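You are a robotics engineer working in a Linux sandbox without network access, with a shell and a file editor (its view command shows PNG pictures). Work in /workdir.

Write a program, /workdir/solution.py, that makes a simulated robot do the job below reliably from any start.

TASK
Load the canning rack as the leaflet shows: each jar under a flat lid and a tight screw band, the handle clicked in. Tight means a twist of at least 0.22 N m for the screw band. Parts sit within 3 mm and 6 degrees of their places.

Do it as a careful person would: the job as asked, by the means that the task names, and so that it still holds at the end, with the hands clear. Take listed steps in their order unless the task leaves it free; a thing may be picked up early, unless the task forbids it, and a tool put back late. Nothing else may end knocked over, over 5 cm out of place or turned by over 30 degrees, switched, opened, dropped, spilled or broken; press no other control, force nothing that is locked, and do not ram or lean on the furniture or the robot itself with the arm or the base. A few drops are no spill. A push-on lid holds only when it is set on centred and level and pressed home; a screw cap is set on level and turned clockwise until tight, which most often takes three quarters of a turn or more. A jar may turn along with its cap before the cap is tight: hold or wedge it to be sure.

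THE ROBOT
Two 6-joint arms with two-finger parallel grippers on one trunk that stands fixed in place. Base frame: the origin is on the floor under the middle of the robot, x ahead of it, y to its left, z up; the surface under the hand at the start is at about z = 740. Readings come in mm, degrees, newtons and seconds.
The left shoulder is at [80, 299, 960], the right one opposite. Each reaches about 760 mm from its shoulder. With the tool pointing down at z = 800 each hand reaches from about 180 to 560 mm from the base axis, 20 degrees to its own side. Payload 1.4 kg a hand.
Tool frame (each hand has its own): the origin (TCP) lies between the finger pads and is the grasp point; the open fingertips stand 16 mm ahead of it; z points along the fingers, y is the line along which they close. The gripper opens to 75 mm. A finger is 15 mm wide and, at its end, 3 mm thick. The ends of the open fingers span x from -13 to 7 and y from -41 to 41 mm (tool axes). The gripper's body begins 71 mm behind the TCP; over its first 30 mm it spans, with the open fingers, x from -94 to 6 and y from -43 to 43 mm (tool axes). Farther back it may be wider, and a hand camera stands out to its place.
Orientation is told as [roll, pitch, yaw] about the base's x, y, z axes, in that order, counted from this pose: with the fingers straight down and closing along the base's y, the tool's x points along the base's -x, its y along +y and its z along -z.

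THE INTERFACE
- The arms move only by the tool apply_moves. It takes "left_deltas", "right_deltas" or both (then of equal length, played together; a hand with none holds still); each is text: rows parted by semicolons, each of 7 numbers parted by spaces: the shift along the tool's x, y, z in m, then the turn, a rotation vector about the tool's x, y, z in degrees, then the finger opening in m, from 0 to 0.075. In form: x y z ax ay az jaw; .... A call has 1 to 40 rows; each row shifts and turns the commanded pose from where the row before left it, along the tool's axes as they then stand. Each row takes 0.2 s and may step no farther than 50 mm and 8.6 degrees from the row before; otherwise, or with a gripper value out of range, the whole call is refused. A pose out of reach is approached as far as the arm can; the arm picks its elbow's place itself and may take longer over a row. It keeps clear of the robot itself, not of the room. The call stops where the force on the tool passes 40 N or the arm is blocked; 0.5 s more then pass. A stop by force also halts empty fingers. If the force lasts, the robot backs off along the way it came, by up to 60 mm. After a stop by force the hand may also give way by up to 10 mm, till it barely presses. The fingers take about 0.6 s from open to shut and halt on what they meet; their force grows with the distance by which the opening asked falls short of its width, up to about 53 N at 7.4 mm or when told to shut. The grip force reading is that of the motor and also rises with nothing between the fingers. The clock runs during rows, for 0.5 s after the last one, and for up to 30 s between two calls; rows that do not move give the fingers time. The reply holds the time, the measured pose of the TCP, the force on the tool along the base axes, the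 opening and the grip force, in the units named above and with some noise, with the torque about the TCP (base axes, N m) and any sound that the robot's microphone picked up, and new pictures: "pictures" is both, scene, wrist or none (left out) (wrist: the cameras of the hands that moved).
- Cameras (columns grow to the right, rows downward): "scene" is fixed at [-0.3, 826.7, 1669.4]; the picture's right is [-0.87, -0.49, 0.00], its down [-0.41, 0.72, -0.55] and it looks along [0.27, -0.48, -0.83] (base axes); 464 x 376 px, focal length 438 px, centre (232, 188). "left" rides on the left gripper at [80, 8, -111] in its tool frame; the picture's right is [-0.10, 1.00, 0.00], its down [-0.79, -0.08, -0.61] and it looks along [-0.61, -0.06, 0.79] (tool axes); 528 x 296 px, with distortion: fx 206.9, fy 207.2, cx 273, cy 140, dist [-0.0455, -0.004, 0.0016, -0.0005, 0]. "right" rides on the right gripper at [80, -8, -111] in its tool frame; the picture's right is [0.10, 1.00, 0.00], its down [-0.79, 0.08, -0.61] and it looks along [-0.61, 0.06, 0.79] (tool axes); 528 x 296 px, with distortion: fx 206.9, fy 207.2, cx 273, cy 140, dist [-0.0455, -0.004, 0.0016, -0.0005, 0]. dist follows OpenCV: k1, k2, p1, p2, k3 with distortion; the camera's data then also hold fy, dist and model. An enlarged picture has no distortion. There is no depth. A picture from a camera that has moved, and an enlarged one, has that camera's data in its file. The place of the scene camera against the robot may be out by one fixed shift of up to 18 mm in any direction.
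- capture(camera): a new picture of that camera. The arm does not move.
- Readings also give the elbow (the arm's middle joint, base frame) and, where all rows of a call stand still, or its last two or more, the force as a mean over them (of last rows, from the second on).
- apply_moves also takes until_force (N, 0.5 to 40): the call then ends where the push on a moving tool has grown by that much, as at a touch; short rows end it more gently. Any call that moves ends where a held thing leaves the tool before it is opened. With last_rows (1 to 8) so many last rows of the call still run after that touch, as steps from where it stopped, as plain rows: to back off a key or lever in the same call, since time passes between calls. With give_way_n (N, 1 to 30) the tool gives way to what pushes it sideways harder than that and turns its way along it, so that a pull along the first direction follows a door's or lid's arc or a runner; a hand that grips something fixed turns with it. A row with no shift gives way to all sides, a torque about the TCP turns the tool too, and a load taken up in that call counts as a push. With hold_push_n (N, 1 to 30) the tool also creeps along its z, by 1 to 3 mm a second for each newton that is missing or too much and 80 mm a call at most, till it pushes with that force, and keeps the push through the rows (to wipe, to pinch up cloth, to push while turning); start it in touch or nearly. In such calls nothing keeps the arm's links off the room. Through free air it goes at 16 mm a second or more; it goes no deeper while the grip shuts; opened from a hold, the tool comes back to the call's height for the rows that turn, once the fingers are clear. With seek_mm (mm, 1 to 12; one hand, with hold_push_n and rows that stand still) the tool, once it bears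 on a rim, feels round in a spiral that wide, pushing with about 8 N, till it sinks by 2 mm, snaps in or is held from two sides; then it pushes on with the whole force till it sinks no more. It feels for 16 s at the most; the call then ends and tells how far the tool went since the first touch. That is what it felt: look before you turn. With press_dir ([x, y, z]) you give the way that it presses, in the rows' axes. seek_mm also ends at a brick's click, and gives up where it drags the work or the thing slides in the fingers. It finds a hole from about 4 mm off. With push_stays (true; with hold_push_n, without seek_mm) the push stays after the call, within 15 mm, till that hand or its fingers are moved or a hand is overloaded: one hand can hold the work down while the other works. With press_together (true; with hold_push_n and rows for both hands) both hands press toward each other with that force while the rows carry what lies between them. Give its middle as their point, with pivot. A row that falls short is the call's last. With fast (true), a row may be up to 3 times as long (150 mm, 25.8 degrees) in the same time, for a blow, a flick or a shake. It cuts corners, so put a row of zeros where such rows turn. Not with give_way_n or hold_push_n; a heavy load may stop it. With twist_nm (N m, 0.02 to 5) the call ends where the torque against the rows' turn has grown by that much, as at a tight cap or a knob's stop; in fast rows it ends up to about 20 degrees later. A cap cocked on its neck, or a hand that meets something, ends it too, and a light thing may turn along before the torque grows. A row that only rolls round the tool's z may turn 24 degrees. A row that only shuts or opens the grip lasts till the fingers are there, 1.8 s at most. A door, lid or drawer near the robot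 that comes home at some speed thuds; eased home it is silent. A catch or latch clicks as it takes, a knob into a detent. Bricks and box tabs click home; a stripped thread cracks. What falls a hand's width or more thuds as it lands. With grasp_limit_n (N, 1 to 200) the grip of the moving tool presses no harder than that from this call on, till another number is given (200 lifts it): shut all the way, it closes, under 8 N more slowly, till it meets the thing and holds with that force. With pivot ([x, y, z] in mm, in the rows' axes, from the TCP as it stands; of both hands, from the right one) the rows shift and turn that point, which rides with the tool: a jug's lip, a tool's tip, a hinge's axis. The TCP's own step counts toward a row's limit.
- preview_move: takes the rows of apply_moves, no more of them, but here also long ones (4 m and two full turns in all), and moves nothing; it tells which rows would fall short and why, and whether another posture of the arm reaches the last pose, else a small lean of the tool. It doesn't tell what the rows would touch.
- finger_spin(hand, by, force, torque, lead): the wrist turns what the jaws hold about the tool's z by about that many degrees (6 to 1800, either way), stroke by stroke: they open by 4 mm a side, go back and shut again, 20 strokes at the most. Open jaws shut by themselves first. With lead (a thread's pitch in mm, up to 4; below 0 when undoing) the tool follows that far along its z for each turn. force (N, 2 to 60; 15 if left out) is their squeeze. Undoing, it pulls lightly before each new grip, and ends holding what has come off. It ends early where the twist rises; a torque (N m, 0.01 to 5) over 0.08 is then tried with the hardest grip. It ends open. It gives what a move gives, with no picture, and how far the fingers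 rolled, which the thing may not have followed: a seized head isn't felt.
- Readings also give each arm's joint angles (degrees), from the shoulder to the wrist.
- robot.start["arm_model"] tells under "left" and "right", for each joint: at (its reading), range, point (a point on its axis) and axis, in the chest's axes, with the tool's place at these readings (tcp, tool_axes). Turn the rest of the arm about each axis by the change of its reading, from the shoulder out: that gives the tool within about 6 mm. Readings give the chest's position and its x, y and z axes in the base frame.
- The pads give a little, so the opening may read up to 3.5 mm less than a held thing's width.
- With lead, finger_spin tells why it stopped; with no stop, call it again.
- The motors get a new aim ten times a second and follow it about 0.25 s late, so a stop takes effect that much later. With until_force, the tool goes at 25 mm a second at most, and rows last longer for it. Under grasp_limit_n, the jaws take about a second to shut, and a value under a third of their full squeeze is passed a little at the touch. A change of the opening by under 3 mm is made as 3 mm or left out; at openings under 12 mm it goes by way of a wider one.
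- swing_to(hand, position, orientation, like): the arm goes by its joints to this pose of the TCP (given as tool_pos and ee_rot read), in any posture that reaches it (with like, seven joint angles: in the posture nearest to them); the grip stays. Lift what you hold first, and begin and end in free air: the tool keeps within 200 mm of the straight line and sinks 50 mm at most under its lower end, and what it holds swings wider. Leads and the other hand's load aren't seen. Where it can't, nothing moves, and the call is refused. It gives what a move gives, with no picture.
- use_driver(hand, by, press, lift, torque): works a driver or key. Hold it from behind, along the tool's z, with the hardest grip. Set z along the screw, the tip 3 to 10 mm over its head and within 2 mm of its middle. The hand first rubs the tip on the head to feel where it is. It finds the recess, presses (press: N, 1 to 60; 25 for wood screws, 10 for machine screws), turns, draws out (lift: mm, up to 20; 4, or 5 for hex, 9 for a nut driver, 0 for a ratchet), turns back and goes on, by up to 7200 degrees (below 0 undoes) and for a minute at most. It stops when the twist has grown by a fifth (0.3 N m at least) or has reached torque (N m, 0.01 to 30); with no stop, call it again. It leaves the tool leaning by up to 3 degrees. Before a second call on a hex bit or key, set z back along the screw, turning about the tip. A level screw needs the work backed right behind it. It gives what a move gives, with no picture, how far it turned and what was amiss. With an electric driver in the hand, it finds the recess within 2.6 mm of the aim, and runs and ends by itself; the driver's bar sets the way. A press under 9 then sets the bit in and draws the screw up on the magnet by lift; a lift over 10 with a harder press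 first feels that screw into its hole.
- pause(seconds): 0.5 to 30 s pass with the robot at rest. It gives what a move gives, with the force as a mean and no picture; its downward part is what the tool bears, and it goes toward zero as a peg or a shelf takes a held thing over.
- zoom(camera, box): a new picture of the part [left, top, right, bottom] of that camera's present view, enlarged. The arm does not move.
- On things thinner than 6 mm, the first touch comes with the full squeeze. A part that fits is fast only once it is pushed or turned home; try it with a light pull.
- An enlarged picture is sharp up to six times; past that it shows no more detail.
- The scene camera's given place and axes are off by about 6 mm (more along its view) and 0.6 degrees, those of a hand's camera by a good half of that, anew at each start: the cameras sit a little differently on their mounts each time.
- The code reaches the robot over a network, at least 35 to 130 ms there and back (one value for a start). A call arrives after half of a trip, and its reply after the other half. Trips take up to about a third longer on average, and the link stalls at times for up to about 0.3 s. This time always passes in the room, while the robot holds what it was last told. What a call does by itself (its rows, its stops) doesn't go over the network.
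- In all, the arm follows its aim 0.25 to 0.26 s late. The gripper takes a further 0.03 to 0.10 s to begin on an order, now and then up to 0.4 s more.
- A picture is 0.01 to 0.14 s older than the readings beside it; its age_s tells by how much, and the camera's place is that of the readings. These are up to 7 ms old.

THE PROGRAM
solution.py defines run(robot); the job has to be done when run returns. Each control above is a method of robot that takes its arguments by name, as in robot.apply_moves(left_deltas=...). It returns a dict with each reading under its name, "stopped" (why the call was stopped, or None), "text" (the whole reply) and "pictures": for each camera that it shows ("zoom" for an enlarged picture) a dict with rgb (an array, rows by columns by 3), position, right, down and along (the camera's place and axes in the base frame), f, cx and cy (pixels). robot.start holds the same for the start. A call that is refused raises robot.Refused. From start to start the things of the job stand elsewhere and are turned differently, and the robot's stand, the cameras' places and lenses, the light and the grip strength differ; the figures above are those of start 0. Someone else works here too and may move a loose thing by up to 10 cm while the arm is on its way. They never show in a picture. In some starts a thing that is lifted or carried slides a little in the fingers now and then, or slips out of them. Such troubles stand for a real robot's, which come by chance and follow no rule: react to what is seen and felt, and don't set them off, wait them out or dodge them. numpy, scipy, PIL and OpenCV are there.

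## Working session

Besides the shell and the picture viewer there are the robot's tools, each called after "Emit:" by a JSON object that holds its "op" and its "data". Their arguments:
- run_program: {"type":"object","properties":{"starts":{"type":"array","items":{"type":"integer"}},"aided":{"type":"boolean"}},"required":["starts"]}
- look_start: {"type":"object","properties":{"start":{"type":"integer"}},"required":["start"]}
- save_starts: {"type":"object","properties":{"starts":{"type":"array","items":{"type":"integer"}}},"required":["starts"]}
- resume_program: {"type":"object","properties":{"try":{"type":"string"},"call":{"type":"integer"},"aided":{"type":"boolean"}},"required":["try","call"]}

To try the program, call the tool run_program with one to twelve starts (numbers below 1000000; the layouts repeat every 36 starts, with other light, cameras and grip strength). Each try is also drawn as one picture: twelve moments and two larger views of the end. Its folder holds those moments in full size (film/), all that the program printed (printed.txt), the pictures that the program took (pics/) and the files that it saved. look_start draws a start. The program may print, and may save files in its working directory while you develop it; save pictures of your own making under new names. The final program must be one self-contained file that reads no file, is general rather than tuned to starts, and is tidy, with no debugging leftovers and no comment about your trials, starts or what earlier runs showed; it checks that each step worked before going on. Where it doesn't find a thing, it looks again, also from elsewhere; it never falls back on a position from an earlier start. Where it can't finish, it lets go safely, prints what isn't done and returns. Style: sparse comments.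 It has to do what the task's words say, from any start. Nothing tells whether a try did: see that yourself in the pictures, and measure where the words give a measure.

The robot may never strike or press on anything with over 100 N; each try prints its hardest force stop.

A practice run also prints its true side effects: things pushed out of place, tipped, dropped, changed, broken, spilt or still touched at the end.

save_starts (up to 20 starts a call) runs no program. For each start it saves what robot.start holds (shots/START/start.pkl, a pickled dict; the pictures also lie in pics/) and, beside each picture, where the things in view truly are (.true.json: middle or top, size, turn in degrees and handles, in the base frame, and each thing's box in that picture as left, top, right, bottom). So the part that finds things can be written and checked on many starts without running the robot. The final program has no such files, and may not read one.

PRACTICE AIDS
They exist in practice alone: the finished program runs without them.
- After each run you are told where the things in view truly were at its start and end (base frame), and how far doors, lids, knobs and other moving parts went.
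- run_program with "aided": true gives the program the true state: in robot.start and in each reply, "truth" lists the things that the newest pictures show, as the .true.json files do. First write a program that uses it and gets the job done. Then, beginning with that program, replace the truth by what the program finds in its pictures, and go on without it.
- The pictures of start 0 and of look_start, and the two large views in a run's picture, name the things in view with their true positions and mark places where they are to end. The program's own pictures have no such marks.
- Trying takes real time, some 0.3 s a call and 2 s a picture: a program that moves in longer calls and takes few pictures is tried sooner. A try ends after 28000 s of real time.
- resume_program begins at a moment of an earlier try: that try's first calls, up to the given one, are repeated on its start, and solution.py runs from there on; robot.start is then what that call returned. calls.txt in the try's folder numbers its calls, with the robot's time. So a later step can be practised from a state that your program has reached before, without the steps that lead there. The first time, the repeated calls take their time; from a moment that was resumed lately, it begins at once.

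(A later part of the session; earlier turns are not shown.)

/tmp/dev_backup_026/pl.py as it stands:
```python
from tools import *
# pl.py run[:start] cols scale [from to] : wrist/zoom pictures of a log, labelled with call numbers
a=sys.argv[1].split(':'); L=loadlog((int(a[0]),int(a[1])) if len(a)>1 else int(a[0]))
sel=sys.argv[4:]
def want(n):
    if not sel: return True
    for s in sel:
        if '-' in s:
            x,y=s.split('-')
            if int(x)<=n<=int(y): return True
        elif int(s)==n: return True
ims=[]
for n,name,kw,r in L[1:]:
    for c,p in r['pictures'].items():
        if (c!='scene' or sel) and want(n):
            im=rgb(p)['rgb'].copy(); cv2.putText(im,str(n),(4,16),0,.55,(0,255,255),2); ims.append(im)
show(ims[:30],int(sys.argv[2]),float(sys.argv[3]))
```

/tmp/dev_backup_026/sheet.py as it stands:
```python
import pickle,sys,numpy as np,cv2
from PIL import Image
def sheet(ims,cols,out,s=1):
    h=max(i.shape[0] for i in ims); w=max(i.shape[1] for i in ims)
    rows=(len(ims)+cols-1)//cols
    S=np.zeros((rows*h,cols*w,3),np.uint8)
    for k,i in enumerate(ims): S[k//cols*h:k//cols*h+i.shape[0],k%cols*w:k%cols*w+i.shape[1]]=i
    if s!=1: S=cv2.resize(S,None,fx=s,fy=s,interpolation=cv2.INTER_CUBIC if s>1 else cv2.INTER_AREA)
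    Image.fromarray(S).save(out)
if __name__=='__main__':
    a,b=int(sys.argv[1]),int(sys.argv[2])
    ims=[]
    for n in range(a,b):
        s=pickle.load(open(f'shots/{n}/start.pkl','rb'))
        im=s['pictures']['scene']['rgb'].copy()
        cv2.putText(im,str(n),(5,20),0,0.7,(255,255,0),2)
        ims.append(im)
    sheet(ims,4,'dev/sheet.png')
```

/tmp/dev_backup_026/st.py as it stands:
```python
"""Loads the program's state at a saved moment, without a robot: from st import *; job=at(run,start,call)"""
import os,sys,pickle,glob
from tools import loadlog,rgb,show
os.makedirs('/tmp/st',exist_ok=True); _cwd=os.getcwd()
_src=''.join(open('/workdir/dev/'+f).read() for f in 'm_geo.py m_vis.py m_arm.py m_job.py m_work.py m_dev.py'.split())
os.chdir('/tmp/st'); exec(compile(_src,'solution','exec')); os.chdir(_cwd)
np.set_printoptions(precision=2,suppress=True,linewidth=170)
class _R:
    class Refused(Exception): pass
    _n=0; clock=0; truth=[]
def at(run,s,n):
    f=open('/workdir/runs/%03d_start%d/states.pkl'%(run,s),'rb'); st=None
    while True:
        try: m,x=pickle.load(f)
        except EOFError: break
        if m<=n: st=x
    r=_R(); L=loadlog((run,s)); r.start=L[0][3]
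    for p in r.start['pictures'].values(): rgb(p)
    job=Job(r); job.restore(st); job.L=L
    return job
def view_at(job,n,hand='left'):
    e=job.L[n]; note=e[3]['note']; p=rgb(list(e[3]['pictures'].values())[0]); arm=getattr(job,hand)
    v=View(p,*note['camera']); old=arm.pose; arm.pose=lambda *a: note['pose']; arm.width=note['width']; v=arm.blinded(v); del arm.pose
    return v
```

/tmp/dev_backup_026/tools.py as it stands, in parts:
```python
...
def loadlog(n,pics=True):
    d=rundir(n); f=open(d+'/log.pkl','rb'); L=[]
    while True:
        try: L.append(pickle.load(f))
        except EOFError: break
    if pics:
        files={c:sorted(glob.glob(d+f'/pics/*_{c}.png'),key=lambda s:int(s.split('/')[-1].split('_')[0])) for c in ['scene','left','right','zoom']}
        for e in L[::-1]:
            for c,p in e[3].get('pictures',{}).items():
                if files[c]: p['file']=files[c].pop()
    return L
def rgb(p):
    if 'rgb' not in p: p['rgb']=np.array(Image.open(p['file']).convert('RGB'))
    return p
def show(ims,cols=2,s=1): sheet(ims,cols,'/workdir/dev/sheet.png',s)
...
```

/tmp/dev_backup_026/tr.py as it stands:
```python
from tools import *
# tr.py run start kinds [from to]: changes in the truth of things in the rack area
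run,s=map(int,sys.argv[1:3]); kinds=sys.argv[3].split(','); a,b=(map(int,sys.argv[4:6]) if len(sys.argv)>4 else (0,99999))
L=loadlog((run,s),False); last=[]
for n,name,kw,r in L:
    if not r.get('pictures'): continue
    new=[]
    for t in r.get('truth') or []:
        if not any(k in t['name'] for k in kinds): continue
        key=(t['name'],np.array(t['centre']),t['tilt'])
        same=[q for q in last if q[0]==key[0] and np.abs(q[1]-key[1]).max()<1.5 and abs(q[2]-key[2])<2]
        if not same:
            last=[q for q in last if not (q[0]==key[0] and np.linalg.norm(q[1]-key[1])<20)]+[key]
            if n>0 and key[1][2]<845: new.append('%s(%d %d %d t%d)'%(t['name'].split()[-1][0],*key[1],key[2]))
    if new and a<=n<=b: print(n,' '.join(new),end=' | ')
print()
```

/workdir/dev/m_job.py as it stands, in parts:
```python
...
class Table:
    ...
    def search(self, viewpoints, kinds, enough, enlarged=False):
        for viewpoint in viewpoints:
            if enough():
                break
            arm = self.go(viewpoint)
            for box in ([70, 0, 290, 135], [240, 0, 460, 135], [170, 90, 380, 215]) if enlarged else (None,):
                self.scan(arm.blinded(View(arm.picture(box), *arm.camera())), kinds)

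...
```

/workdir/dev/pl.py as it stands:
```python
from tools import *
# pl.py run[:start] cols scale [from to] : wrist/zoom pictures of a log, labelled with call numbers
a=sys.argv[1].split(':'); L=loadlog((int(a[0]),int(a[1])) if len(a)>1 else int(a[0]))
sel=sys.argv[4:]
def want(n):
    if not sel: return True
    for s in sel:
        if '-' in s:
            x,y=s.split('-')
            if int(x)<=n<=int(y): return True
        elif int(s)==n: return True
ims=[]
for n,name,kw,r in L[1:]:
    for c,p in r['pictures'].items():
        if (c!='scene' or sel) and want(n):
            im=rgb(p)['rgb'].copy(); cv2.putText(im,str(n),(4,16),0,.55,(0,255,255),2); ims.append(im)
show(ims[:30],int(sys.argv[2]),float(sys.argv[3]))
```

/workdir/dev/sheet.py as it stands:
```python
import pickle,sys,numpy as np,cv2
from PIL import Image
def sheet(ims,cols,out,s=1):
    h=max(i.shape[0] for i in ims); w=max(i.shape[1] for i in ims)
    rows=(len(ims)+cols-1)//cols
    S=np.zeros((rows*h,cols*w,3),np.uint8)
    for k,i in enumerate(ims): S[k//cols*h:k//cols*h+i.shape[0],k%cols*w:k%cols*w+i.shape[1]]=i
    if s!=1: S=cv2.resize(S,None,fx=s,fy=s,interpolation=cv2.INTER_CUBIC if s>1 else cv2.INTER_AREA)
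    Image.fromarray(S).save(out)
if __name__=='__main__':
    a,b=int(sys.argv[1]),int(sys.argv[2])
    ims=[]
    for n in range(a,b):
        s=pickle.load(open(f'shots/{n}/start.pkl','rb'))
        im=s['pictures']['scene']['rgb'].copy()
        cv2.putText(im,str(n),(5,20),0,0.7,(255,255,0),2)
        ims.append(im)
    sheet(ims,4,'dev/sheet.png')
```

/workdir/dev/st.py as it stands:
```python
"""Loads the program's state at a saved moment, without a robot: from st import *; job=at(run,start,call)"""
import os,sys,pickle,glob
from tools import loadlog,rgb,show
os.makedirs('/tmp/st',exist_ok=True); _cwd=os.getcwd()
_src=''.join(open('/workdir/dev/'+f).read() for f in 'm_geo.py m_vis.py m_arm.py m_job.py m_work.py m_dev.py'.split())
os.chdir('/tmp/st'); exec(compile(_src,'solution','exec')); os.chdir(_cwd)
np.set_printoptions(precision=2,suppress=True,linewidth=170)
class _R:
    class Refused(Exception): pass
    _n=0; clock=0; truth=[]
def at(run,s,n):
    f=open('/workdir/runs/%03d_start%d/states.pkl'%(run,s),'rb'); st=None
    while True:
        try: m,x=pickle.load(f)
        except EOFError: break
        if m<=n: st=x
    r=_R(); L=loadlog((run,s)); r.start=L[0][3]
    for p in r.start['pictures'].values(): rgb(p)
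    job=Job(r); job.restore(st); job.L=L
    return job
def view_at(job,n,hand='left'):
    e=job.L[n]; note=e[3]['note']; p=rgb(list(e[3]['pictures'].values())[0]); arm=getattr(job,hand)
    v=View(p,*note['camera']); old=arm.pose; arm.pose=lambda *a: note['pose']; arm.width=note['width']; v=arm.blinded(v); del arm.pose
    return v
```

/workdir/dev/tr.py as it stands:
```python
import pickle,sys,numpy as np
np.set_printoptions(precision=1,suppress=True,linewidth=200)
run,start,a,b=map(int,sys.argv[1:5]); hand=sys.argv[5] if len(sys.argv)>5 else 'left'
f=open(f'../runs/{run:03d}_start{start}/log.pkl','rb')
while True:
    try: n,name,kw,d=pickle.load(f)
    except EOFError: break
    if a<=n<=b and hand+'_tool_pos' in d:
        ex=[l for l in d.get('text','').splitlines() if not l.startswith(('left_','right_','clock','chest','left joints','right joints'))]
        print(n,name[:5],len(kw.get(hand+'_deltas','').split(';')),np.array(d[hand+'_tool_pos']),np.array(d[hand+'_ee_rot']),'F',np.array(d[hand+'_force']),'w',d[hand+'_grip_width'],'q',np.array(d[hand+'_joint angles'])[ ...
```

View /workdir/dev/sheet1.png

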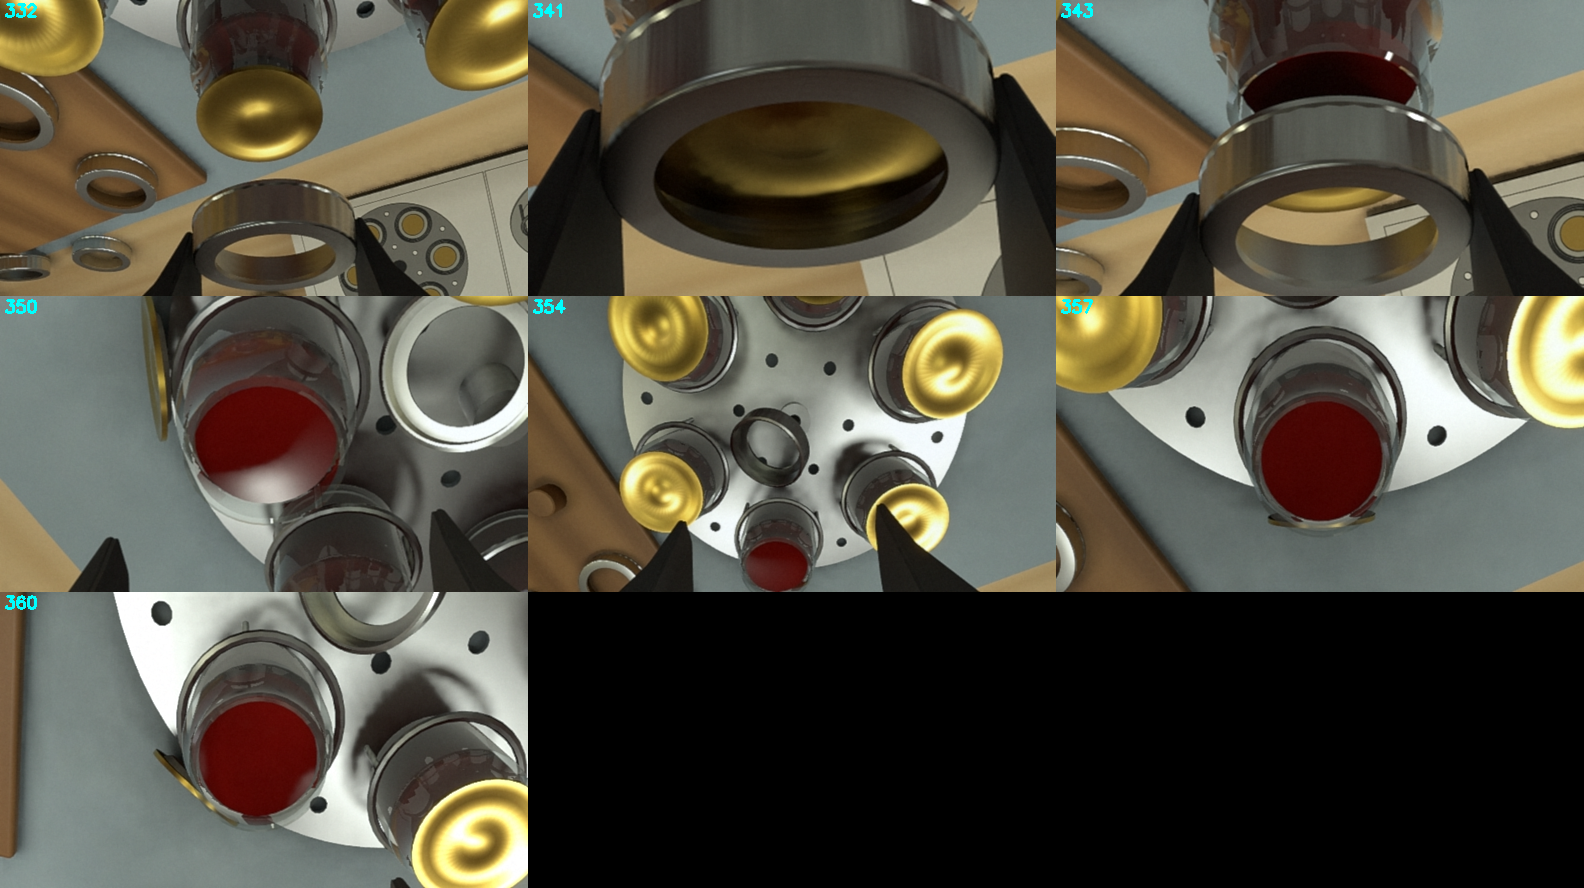

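View /workdir/dev/sheet.png

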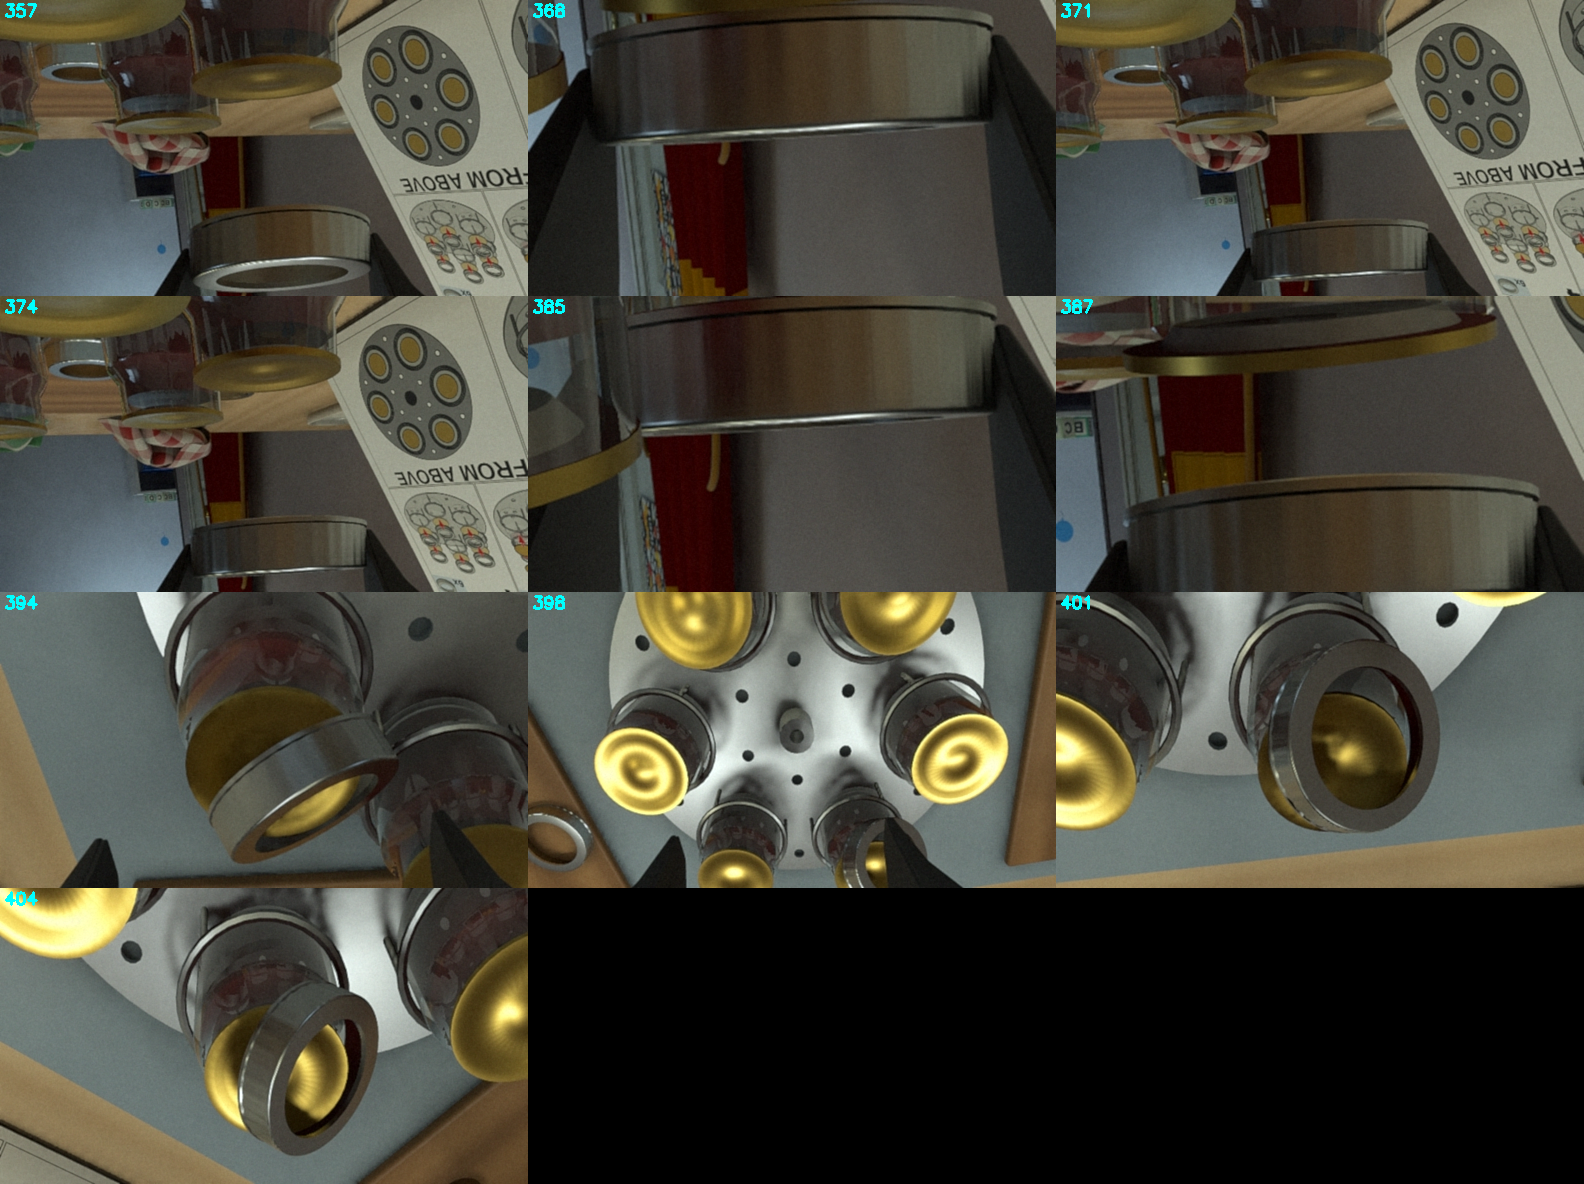

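```bash
cd /workdir/dev; for f in ../runs/03[4-8]_start*/notes.txt; do if grep -q lifted $f; then echo "${f:8:12}"; grep -v -E "travel|identify" $f | grep -B6 -A3 lifted | grep -v "strokes\|==" | cut -d' ' -f1,3- | cut -c1-90 | tr '\n' '|'; echo; fi; done
cat > lf.py <<'E'
from tools import *
import re,glob
ims=[]
for f in sorted(glob.glob('../runs/03[4-8]_start*/notes.txt')):
    m=re.search(r'(\d+)_start(\d+)',f); t=open(f).read()
    for x in re.finditer(r'(\d+) \d+s   lifted',t):
        n=int(x[1])
        if int(m[2]) in(37,50): continue
        L=loadlog((int(m[1]),int(m[2])))
        for k,name,kw,r in L[1:]:
            if k in(n-2,n):
                for c,p in r['pictures'].items():
                    im=rgb(p)['rgb'].copy(); cv2.putText(im,f'{m[2]}:{k}',(4,22),0,.8,(0,255,255),2); ims.append(im)
show(ims,4,0.75)
E
python3 lf.py
```

```text
034_start54/
393 target lid [1.7 0.8 -0.1] 0.45 None|396 hook 0.00 37.81 [-1.8 0.5 -3.5] 59.08|397   drawn [-4.3 0.4 -3.6]|398   level [-10.0 -0.7 -5.2]|399 hold [-1.5 0.1 7.7] [-1.6 0.0 8.0] 0.95 [0.2 -5.3 0.0]|399   depth 5.13 5.29 |401   lifted 17 [4.5 0.3 1.0] |404 hold [-1.5 0.0 7.7] [-0.3 0.0 10.1] 0.91 [0.18 -0.13 -0.00]|404 target lid [4.4 0.8 0.1] 4.61 None|
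034_start65/
533 hook 0.00 9.56 [1.0 0.5 2.5] 115.54|534   drawn [-7.4 -1.3 -3.3]|535   level [-11.1 -0.8 -4.2]|536   wiggled [-11.0 -1.0 -4.3]|537 hold [0.9 -0.0 6.2] [1.4 0.0 5.9] 0.95 [-0.0 -6.1 -0.0]|537   depth 4.07 6.12 |539   lifted 0 [3.6 0.3 0.7] |545 band height 4.01 0.00|546 regrip [1.13 -0.68 1.16]|
034_start74/
376 target lid [0.16 0.53 0.12] 0.35 None|380 hook 0.00 45.51 [-1.3 -1.1 -3.5] 52.89|381   drawn [-4.9 -0.2 -2.8]|382   level [-7.3 0.8 -5.6]|383 hold [-4.2 0.0 8.6] [5.1 2.9 -3.6] 0.58 [-2.3 -4.6 0.0]|383   depth 6.05 5.11 |385   lifted 30 [4.6 0.4 1.0] |388 hold [-3.8 2.4 9.0] [-4.4 -0.0 8.7] 0.98 [-0.09 -0.44 0.01]|388 target lid [4.6 1.0 1.1] 5.38 None|
035_start101
607 hook 0.00 10.73 [-1.8 0.7 2.2] 109.04|608   drawn [-0.60 0.82 1.20]|609   level [-5.2 0.3 -2.0]|610   wiggled [-5.0 0.4 -2.4]|611 hold [1.7 0.0 4.2] [0.5 0.0 5.8] 0.95 [-0.7 -2.2 0.0]|611   depth 3.67 2.30 |613   lifted 6 [4.1 0.2 0.2] |619 band height 3.62 0.00|620 regrip [0.59 -0.84 0.53]|
035_start42/
536 hook 0.00 29.85 [1.40 -0.65 1.48] 93.53|537   drawn [1.6 0.9 1.4]|538   level [-0.7 0.8 -3.0]|539   wiggled [-0.3 0.2 -3.4]|540 hold [-0.7 0.0 8.2] [-0.6 -0.0 7.9] 0.81 [0.03 -0.64 0.00]|540   depth 3.25 0.64 |542   lifted 16 [4.5 0.3 1.0] |545 hold [-0.6 -0.0 7.9] [-4.4 0.2 11.9] 0.71 [-1.3 2.0 -0.0]|545 target lid [-5.9 1.6 1.6] 6.69 None|
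035_start88/
448 target lid [-0.14 0.64 -1.47] 0.63 None|453 hook 0.00 33.62 [-0.2 -0.7 -2.8] 61.88|454   drawn [-2.9 -1.8 -6.0]|455   level [-8.2 -1.3 -4.6]|456 hold [-2.4 -0.1 6.6] [-1.5 -0.1 5.7] 0.97 [-0.2 -7.5 0.0]|456   depth 4.64 7.51 |458   lifted 0 [4.2 0.2 0.2] |468 track 6 [0.62 -0.85 -0.02] 745.97|477 review 0 4 (3 3)|
038_start37/
381   drawn [-0.75 -0.87 -0.12]|382   drawn [-7.9 0.6 -1.8]|383   level [-11.7 0.3 -4.3]|384   wiggled [-12.2 0.6 -4.3]|385 hold [-3.0 0.1 9.8] [-12.3 5.7 21.4] 0.61 [-8.9 -3.3 -0.0]|385   depth 4.34 0.73 |387   lifted 30 [3.7 0.2 0.2] |398 track 7 [-0.93 1.20 0.14] 746.66|
038_start43/
642 hook 0.00 10.50 [-2.1 -0.1 -2.7] 59.92|643   drawn [-3.5 0.4 -3.5]|644   level [-8.5 1.7 -4.4]|645   wiggled [-8.5 1.2 -4.9]|646 hold [1.0 -0.0 6.4] [1.3 0.0 6.2] 0.89 [0.2 -5.6 -0.0]|646   depth 4.86 5.63 |648   lifted 0 [3.5 0.4 0.5] |655 band height 4.52 0.00|
038_start50/
332 target lid [-0.07 -0.58 -0.25] 0.38 None|338 hook 0.00 29.81 [-0.9 -0.5 -2.6] 100.28|339   drawn [-3.4 0.3 -3.6]|340   level [-7.0 0.9 -5.4]|341 hold [-3.1 -0.1 5.9] [-2.7 -0.1 5.2] 0.98 [-2.0 -4.6 -0.0]|341   depth 5.11 5.05 |343   lifted 16 [3.0 1.0 0.1] |354 track 9 [-0.39 0.02 0.10] 747.52|
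038_start64/
757 target lid [0.01 -0.58 -0.10] 2.24 None|761 hook 0.00 9.33 [-1.6 -0.7 -3.2] 98.50|762   drawn [-3.1 -0.1 -3.7]|763   level [-7.0 -0.5 -5.5]|764 hold [0.9 -0.0 5.5] [1.6 -0.0 5.0] 0.89 [-0.0 -5.2 -0.0]|764   depth 5.29 5.22 |766   lifted 0 [3.8 0.2 0.4] |773 band height 4.66 0.00|
```

View /workdir/dev/sheet.png

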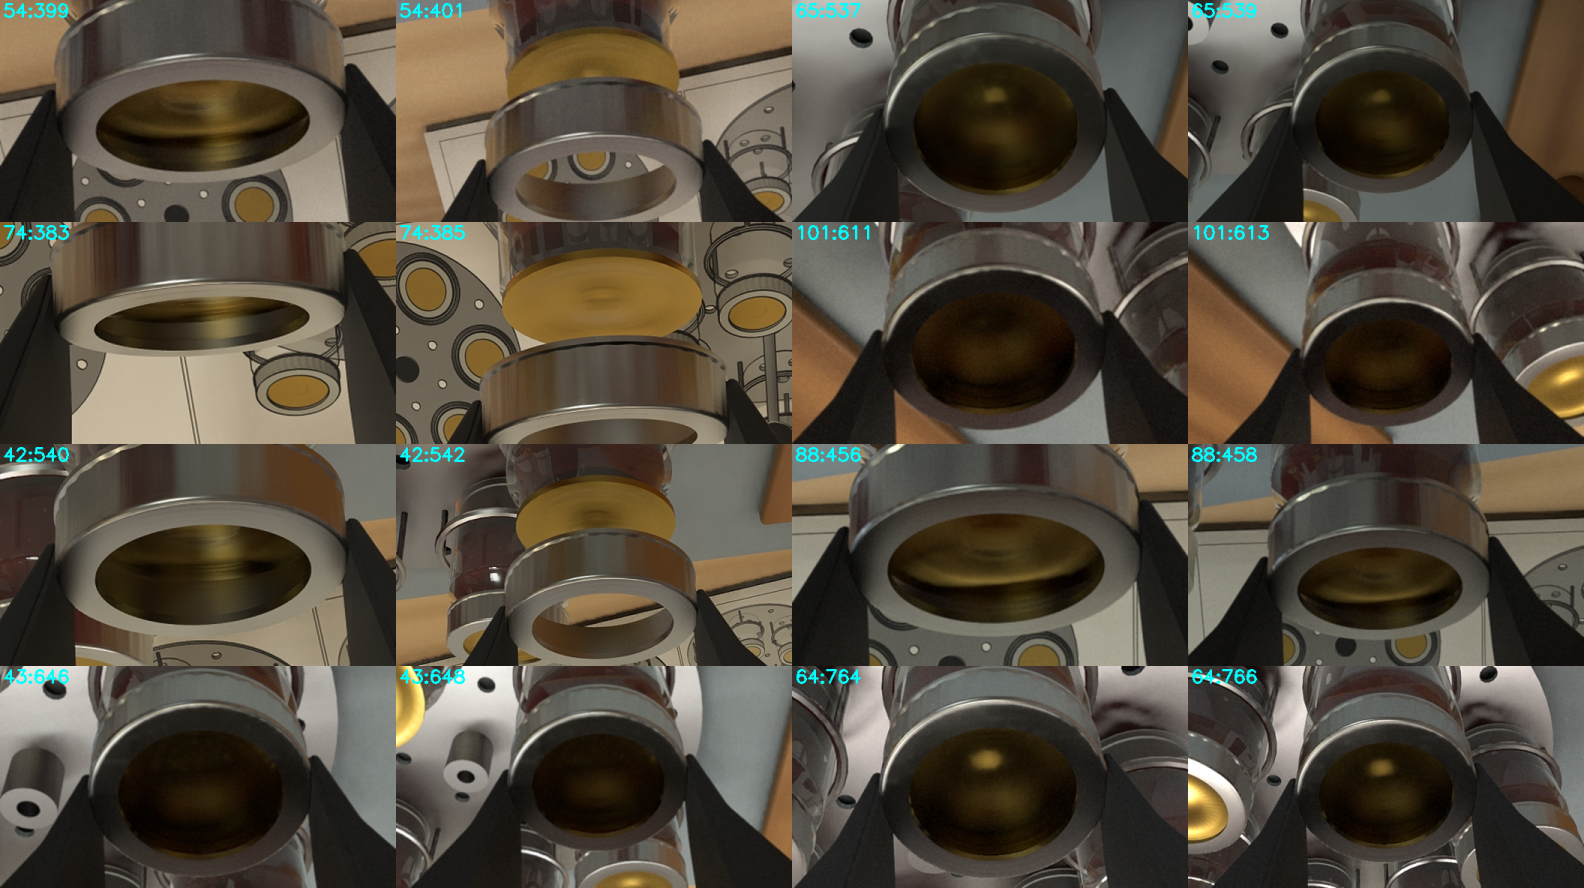

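```bash
cd /workdir; f(){ echo "--- $1"; grep -v -E "travel" runs/038_start$1/notes.txt | grep -B$2 -A$3 -m1 "$4" | cut -d' ' -f1,3- | cut -c1-140; }; f 106 7 9 askew; f 137 6 4 askew; f 64 4 5 "missed"; echo; grep -v -E "travel|identify" runs/038_start67/notes.txt | grep -B26 -A6 -m1 "within reach" | cut -d' ' -f1,3- | cut -c1-140; grep -E " land | rod | down .*False" runs/038_start{137,106}/notes.txt | cut -c1-120
```

```text
--- 106
  identify band [496.0 -17.7 763.1] [-1.7 3.0 2.1] share 0.99/0.5 lean [-21.8 -0.0 0.0]
  identify band [496.2 -18.3 762.9] [0.19 -0.58 -0.24] share 1.00/0.5 lean [-21.7 0.1 -0.0]
646 pick left band [496.2 -18.3 762.9] (71.99 -21.08 25)
649 at [-0.27 0.03 -1.35] 58.89
650 width 53.70
654 hold [-0.5 0.0 5.9] [0.8 2.6 4.9] 0.86 [-17.1 11.1 1.3]
657 hold [0.3 2.5 5.6] [0.7 2.5 5.1] 0.86 [-17.8 10.7 0.1]
657 TROUBLE the band sits askew in the fingers
659 == 3 (5 5 3 3 5 5)
663 put down band [358.4 -119.1 764.0] [-2.8 1.0 9.9]
  identify band [351.2 -122.8 764.2] [-4.5 -4.7 0.2] share 1.00/0.5090467228394346 lean [-0.57 -0.17 0.00]
669 pick left band [351.2 -122.8 764.2] (12.25 -39.73 20)
671 at [0.15 -0.70 -0.11] 64.71
672 width 54.00
676 hold [0.4 0.0 5.8] [0.7 -0.0 4.6] 0.95 [-0.31 0.08 -0.00]
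  identify lid [347.9 114.9 823.1] [-0.18 -0.09 -0.86] share 1.03/0.5 lean [0.26 -0.20 0.00]
676 target lid [-0.43 0.10 -0.43] 0.32 None
--- 137
  identify band [501.9 20.8 764.1] [0.27 0.08 0.02] share 0.99/0.5 lean [-0.5 18.5 -0.0]
748 pick left band [501.9 20.8 764.1] (79.97 57.69 -5)
752 at [-0.01 0.77 -1.33] 48.72
753 width 54.40
757 hold [-0.9 -0.0 5.2] [-1.0 -1.9 3.6] 0.91 [15.8 3.8 0.0]
760 hold [-1.3 -1.9 4.0] [-0.9 -1.9 3.4] 0.91 [13.6 -9.3 0.0]
760 TROUBLE the band sits askew in the fingers
762 == 2 (5 5 3 5 5 5)
766 put down band [246.0 -18.8 764.0] [-1.5 -0.0 9.0]
  identify band [249.5 -20.7 765.4] [5.0 -1.8 1.4] share 0.96/0.5 lean [-0.73 -1.05 0.00]
772 pick left band [249.5 -20.7 765.4] (26.25 15.06 -5)
--- 64
175 apply_moves None ['the left forearm leant on something, up to 9 N']
176 apply_moves None ['the left forearm leant on something, up to 9 N']
177 apply_moves None ['the left forearm leant on something, up to 7 N']
177 width 0.00
177 TROUBLE the fingers missed the jar
180 == 3 (1 1 0 0 1 1)
183 lying 0.38 [403.0 510.0 778.0] 297.00
186 scan ((lying [402.8 521.5 773.0] 0.85))
189 lying 0.73 [399.8 518.5 773.0] 300.00
189 lying grip -37.00 [46.7 -27.0 112.7] True

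695 scan ((band [422.3 -190.0 761.0] 0.37) (band [622.8 123.9 761.0] 0.35))
698 scan ((band [422.3 -190.0 761.0] 0.37) (band [622.8 123.9 761.0] 0.35))
701 scan ((band [422.3 -190.0 761.0] 0.37) (band [622.8 123.9 761.0] 0.35))
704 scan ((band [422.3 -190.0 761.0] 0.37) (band [619.1 119.3 761.0] 0.37))
709 scan ((band [422.3 -190.0 761.0] 0.37) (band [619.1 119.3 761.0] 0.37))
712 scan ((band [422.3 -190.0 761.0] 0.37) (band [619.1 119.3 761.0] 0.37))
715 scan ((band [422.3 -190.0 761.0] 0.37) (band [619.1 119.3 761.0] 0.37))
726 scan ((band [619.1 119.3 761.0] 0.37) (band [600.3 -74.7 761.0] 0.30))
729 scan ((band [619.1 119.3 761.0] 0.37) (band [600.3 -74.7 761.0] 0.30))
732 scan ((band [600.3 -74.7 761.0] 0.30) (band [622.4 119.7 761.0] 0.38))
735 scan ((band [600.3 -74.7 761.0] 0.30) (band [622.4 119.7 761.0] 0.38))
738 scan ((band [600.3 -74.7 761.0] 0.30) (band [619.6 119.4 761.0] 0.42))
743 scan ((band [600.3 -74.7 761.0] 0.30) (band [619.6 119.4 761.0] 0.42))
746 scan ((band [600.3 -74.7 761.0] 0.30) (band [619.6 119.4 761.0] 0.42))
749 scan ((band [600.3 -74.7 761.0] 0.30) (band [619.6 119.4 761.0] 0.42))
759 draw nearer right [609.7 -76.1 756.1]
784 draw nearer right [598.2 -80.8 767.8]
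804 scan ((band [619.6 119.4 761.0] 0.42))
809 scan ((band [619.6 119.4 761.0] 0.42))
812 scan ((band [619.6 119.4 761.0] 0.42))
815 scan ((band [619.6 119.4 761.0] 0.42))
818 scan ((band [619.6 119.4 761.0] 0.42))
823 scan ((band [619.6 119.4 761.0] 0.42))
826 scan ((band [619.6 119.4 761.0] 0.42))
829 scan ((band [619.6 119.4 761.0] 0.42))
837 draw nearer left [620.5 119.7 761.7]
844 TROUBLE no band could be brought within reach
847 == 2 (5 5 3 5 5 5)
850 pick left band [589.1 122.5 763.9] (19.54 -18.61 25)
854 at [-0.04 -0.92 0.01] 61.78
855 width 53.60
859 hold [-0.9 0.0 6.5] [-1.6 0.2 6.3] 0.93 [0.45 0.15 -0.00]
859 target lid [-1.5 0.4 0.3] 1.92 None
runs/038_start137/notes.txt:855 1244s rod 9.90 [5.8 -0.0 -0.0] 0.94 True
runs/038_start137/notes.txt:864 1256s land [0.00 0.00 0.00] [-1.5 0.2 -1.5] -3.36
runs/038_start137/notes.txt:869 1262s land [0.00 0.00 0.00] [-0.0 -0.1 -1.7] -3.45
runs/038_start137/notes.txt:873 1268s land [-2.2 0.0 0.0] [-3.2 0.8 -2.8] -3.46
runs/038_start137/notes.txt:879 1276s land [2.2 0.0 0.0] [2.5 -1.0 -1.3] -3.41
runs/038_start137/notes.txt:887 1286s land [-4.4 0.0 0.0] [-5.6 0.6 -3.0] -3.27
runs/038_start137/notes.txt:896 1297s land [4.4 0.0 0.0] [4.3 -0.6 -1.3] -9.28
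runs/038_start137/notes.txt:897 1299s down [1.7 -0.9 -23.0] False
runs/038_start106/notes.txt:857 1230s rod 25.17 [-5.2 -2.3 -0.0] 0.85 False
runs/038_start106/notes.txt:863 1239s land [0.00 0.00 0.00] [2.9 0.6 -1.7] -15.99
runs/038_start106/notes.txt:864 1240s down [-3.2 1.2 -19.0] False
```

```bash
cd /workdir; grep -h -o -E "\['the [a-z ]+ (leant|struck|rammed|hit)[^']*'" runs/03[2-8]_start*/notes.txt | sed 's/[0-9]\+ N/N/' | sort | uniq -c; grep -H -E "leant" runs/03[2-8]_start*/notes.txt | cut -c6-130; grep -v -E "travel" runs/038_start64/notes.txt | sed -n '/^1[56][0-9] /,/^180 /p' | cut -c1-150 | tail -22; cd dev; python3 tr.py 38 64 168 178 | cut -c1-200
```

```text
      8 ['the left forearm leant on something, up to N'
038_start64/notes.txt:170 !! apply_moves None ['the left forearm leant on something, up to 9 N']
038_start64/notes.txt:171 !! apply_moves None ['the left forearm leant on something, up to 10 N']
038_start64/notes.txt:172 !! apply_moves None ['the left forearm leant on something, up to 10 N']
038_start64/notes.txt:173 !! apply_moves None ['the left forearm leant on something, up to 10 N']
038_start64/notes.txt:174 !! apply_moves None ['the left forearm leant on something, up to 10 N']
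038_start64/notes.txt:175 !! apply_moves None ['the left forearm leant on something, up to 9 N']
038_start64/notes.txt:176 !! apply_moves None ['the left forearm leant on something, up to 9 N']
038_start64/notes.txt:177 !! apply_moves None ['the left forearm leant on something, up to 7 N']
150 199s lying 0.67 [372.4 701.0 773.0] 96.00
150 199s lying grip -3.00 [12.6 -11.3 95.4] False
155 208s width 54.80
156 209s lay down 10 [385.4 481.4 781.3]
166 231s lying 0.74 [383.0 487.0 778.0] 297.00
166 231s lying grip -33.71 [45.6 -27.9 110.0] True
170 !! apply_moves None ['the left forearm leant on something, up to 9 N']
171 !! apply_moves None ['the left forearm leant on something, up to 10 N']
172 !! apply_moves None ['the left forearm leant on something, up to 10 N']
173 !! apply_moves None ['the left forearm leant on something, up to 10 N']
174 !! apply_moves None ['the left forearm leant on something, up to 10 N']
175 !! apply_moves None ['the left forearm leant on something, up to 9 N']
176 !! apply_moves None ['the left forearm leant on something, up to 9 N']
177 !! apply_moves None ['the left forearm leant on something, up to 7 N']
177 248s width 0.00
177 248s TROUBLE the fingers missed the jar
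180 252s == 3 (1 1 0 0 1 1)
168 swing 1 [386.8 476.3 840.2] [  2.3 -43.6 115.4] F [-1.9  0.5 -0.3] w 74.7 q [-15.8  35.3  95.   61.8 132.3 105.2] 
169 apply 4 [386.  477.9 811.2] [  1.9 -43.6 116.1] F [-0.7  0.1  1. ] w 74.7 q [-16.1  38.2  97.4  56.3 132.3 105.3] 
170 apply 6 [409.4 483.7 794.7] [ -6.3 -42.5 121.3] F [-1.  -0.2  2.5] w 75.1 q [-15.9  39.8  98.4  47.5 132.6 105.2] ['the left forearm leant on something, up to 9 N']
171 apply 5 [409.4 484.4 794.7] [ -6.4 -42.5 121.5] F [-0.2  0.5  2.3] w 75.1 q [-16.   39.9  98.4  47.4 132.6 105.2] ['the left forearm leant on something, up to 10 N']
172 apply 3 [410.1 485.  795.9] [ -6.2 -42.5 121.3] F [-1.2 -0.3  2.1] w 75.1 q [-16.   40.   97.9  47.9 132.5 105.2] ['the left forearm leant on something, up to 10 N']
173 apply 3 [409.5 485.6 796.8] [ -5.2 -42.7 120.8] F [-0.9  0.   1.9] w 75.1 q [-16.1  40.4  96.9  49.2 132.5 105.2] ['the left forearm leant on something, up to 10 N']
174 apply 3 [408.8 485.  797.2] [ -4.1 -42.5 120.1] F [-0.1 -0.8  0.2] w 74.7 q [-16.2  40.6  96.2  50.4 132.2 105.1] ['the left forearm leant on something, up to 10 N']
175 apply 3 [408.  484.6 798.6] [ -2.7 -42.7 119.2] F [0.6 0.1 0.5] w 74.7 q [-16.2  41.2  94.9  52.1 132.2 105.1] ['the left forearm leant on something, up to 9 N']
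176 apply 3 [407.3 484.1 799.7] [ -1.8 -42.9 118.6] F [0.  0.  1.6] w 74.7 q [-16.2  41.4  94.4  53.2 132.1 105.1] ['the left forearm leant on something, up to 9 N']
177 apply 1 [406.3 486.9 813.4] [ -2.1 -45.6 117.8] F [-0.1 -2.6  8.4] w 0.0 q [-15.6  40.3  93.7  55.3 134.8 105.2] ['the left forearm leant on something, up to 7 N']
178 apply 3 [411.7 489.4 842.7] [ -3.9 -45.3 119.1] F [0.3 0.4 0.5] w 0.0 q [-15.7  37.4  91.2  59.4 134.9 105.1] 
```

```bash
cd /workdir; grep -v -E "travel" runs/038_start67/notes.txt | sed -n '/^695 /,/^850 /p' | grep -v "scan" | cut -c1-150; cd dev; python3 pl.py 38:67 4 0.75 716-729 750-812 830-837
```

```text
   identify band [420.4 -191.4 765.1] [-1.9 -1.4 4.1] share 0.26/0.5 lean [-11.4 -5.2 0.7]
   identify band [412.0 -180.7 779.5] [-10.3 9.3 18.5] share 0.26/0.6415695815554912 lean [-23.0 3.3 -0.5]
   identify band [608.4 -81.0 752.9] [8.1 -6.3 -8.1] share 0.62/0.5771661313890799 lean [0.1 27.6 2.0]
   identify band [609.7 -76.1 756.1] [1.3 4.9 3.2] share 0.88/0.5 lean [-1.8 50.9 -3.4]
759 1105s draw nearer right [609.7 -76.1 756.1]
   identify band [597.1 -61.2 757.1] [11.4 15.0 1.0] share 0.90/0.68 lean [-0.6 24.8 0.0]
   identify band [602.5 -78.2 762.3] [5.4 -17.0 5.2] share 0.88/0.68 lean [-1.5 49.6 -3.3]
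   identify band [598.2 -80.8 767.8] [-4.3 -2.6 5.5] share 0.86/0.5 lean [-1.6 51.3 -3.4]
784 1148s draw nearer right [598.2 -80.8 767.8]
   identify band [562.1 -91.9 755.9] [-12.1 -11.1 -11.9] share 0.95/0.68 lean [35.4 -1.6 4.2]
   identify band [576.4 -82.6 764.2] [14.4 9.3 8.2] share 0.22/0.85 lean [12.9 -4.4 -0.6]
   identify band [620.8 120.0 762.0] [1.13 0.59 1.02] share 0.99/0.5 lean [-0.5 17.1 -1.1]
   identify band [620.5 119.7 761.7] [-0.26 -0.32 -0.30] share 1.00/0.5 lean [-0.0 17.2 1.2]
837 1229s draw nearer left [620.5 119.7 761.7]
844 1239s TROUBLE no band could be brought within reach
847 1243s == 2 (5 5 3 5 5 5)
   identify band [589.1 122.5 763.9] [-7.4 3.1 2.1] share 0.98/0.5363275539364419 lean [-0.08 -0.10 0.00]
850 1245s pick left band [589.1 122.5 763.9] (19.54 -18.61 25)
```

View /workdir/dev/sheet.png

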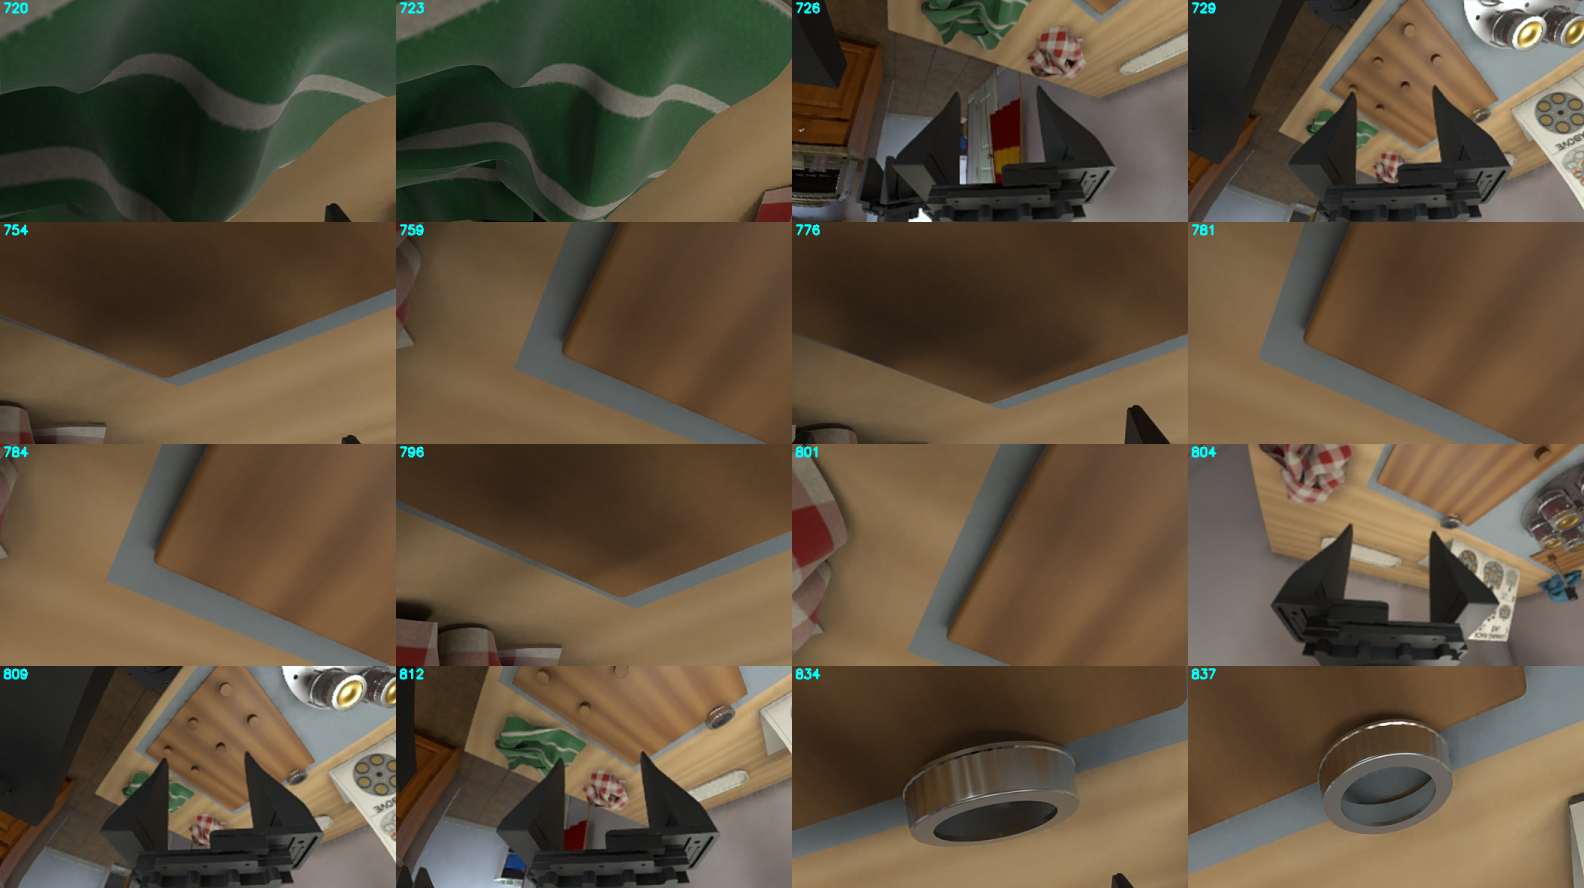

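```bash
cd /workdir; grep -E "scan|pick left (jar|handle)|put down" runs/038_start64/notes.txt | sed -n '3,16p' | cut -c1-260;  grep -E "pick left handle" runs/038_start64/notes.txt; cd dev; python3 pl.py 38:64 3 1.0 160-190; cat tr.py; sed -n '/^def at/,/^def /p' st.py | head -30
```

```text
55 64s scan ((lid [355.0 -198.6 772.0] 0.93) (lid [354.8 -109.1 772.0] 0.91) (lid [270.3 -19.6 772.0] 0.76) (lid [355.2 -19.0 772.0] 0.81) (lid [270.9 -109.6 772.0] 0.61) (band [439.7 -199.2 761.0] 0.94) (band [262.9 -67.5 761.0] 0.66) (band [527.7 -259.7 761.
55 64s scan ((lid [355.0 -198.6 772.0] 0.93) (lid [354.8 -109.1 772.0] 0.91) (lid [270.3 -19.6 772.0] 0.76) (lid [355.2 -19.0 772.0] 0.81) (lid [270.9 -109.6 772.0] 0.61) (band [439.7 -199.2 761.0] 0.94) (band [262.9 -67.5 761.0] 0.66) (band [527.7 -259.7 761.
58 70s scan ((jar [466.7 520.3 824.0] 0.87) (jar [264.3 618.6 824.0] 0.80) (jar [391.7 414.4 824.0] 0.58) (jar [380.7 557.8 824.0] 0.30))
61 73s scan ((jar [466.7 520.3 824.0] 0.87) (jar [264.3 618.6 824.0] 0.80) (jar [391.7 414.4 824.0] 0.58) (jar [380.7 557.8 824.0] 0.30) (handle [513.7 412.4 911.0] 0.99))
64 77s scan ((jar [466.7 520.3 824.0] 0.87) (jar [264.3 618.6 824.0] 0.80) (jar [391.7 414.4 824.0] 0.58) (handle [513.7 412.4 911.0] 0.99) (jar [382.4 557.9 824.0] 0.54))
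67 80s scan ((jar [466.7 520.3 824.0] 0.87) (handle [513.7 412.4 911.0] 0.99) (jar [382.4 557.9 824.0] 0.54) (jar [388.5 415.3 824.0] 0.79) (jar [263.0 619.7 824.0] 0.86))
70 84s pick left jar [463.4 519.6 826.2] (0.00 28.45 10)
88 112s pick left jar [376.7 555.2 826.5] (0.00 38.66 10)
108 142s pick left jar [260.5 615.1 828.4] (0.00 57.58 10)
128 171s pick left jar [390.5 413.8 824.9] (0.00 19.34 10)
147 195s scan ((lying [377.4 699.0 773.0] 0.80))
186 260s scan ((lying [402.8 521.5 773.0] 0.85))
200 285s put down jar [390.5 413.8 824.0] [0.14 -1.14 0.50]
206 292s pick left jar [391.2 420.0 825.6] (0.00 18.82 10)
823 1244s pick left handle [512.5 413.3 911.6] (5.51 13.92 15)
import pickle,sys,numpy as np
np.set_printoptions(precision=1,suppress=True,linewidth=200)
run,start,a,b=map(int,sys.argv[1:5]); hand=sys.argv[5] if len(sys.argv)>5 else 'left'
f=open(f'../runs/{run:03d}_start{start}/log.pkl','rb')
while True:
    try: n,name,kw,d=pickle.load(f)
    except EOFError: break
    if a<=n<=b and hand+'_tool_pos' in d:
        ex=[l for l in d.get('text','').splitlines() if not l.startswith(('left_','right_','clock','chest','left joints','right joints'))]
        print(n,name[:5],len(kw.get(hand+'_deltas','').split(';')),np.array(d[hand+'_tool_pos']),np.array(d[hand+'_ee_rot']),'F',np.array(d[hand+'_force']),'w',d[hand+'_grip_width'],'q',np.array(d[hand+'_joint angles'])[[0,1,3,4,5,6]],str(ex)[:90] if ex else '')
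def at(run,s,n):
    f=open('/workdir/runs/%03d_start%d/states.pkl'%(run,s),'rb'); st=None
    while True:
        try: m,x=pickle.load(f)
        except EOFError: break
        if m<=n: st=x
    r=_R(); L=loadlog((run,s)); r.start=L[0][3]
    for p in r.start['pictures'].values(): rgb(p)
    job=Job(r); job.restore(st); job.L=L
    return job
def view_at(job,n,hand='left'):
```

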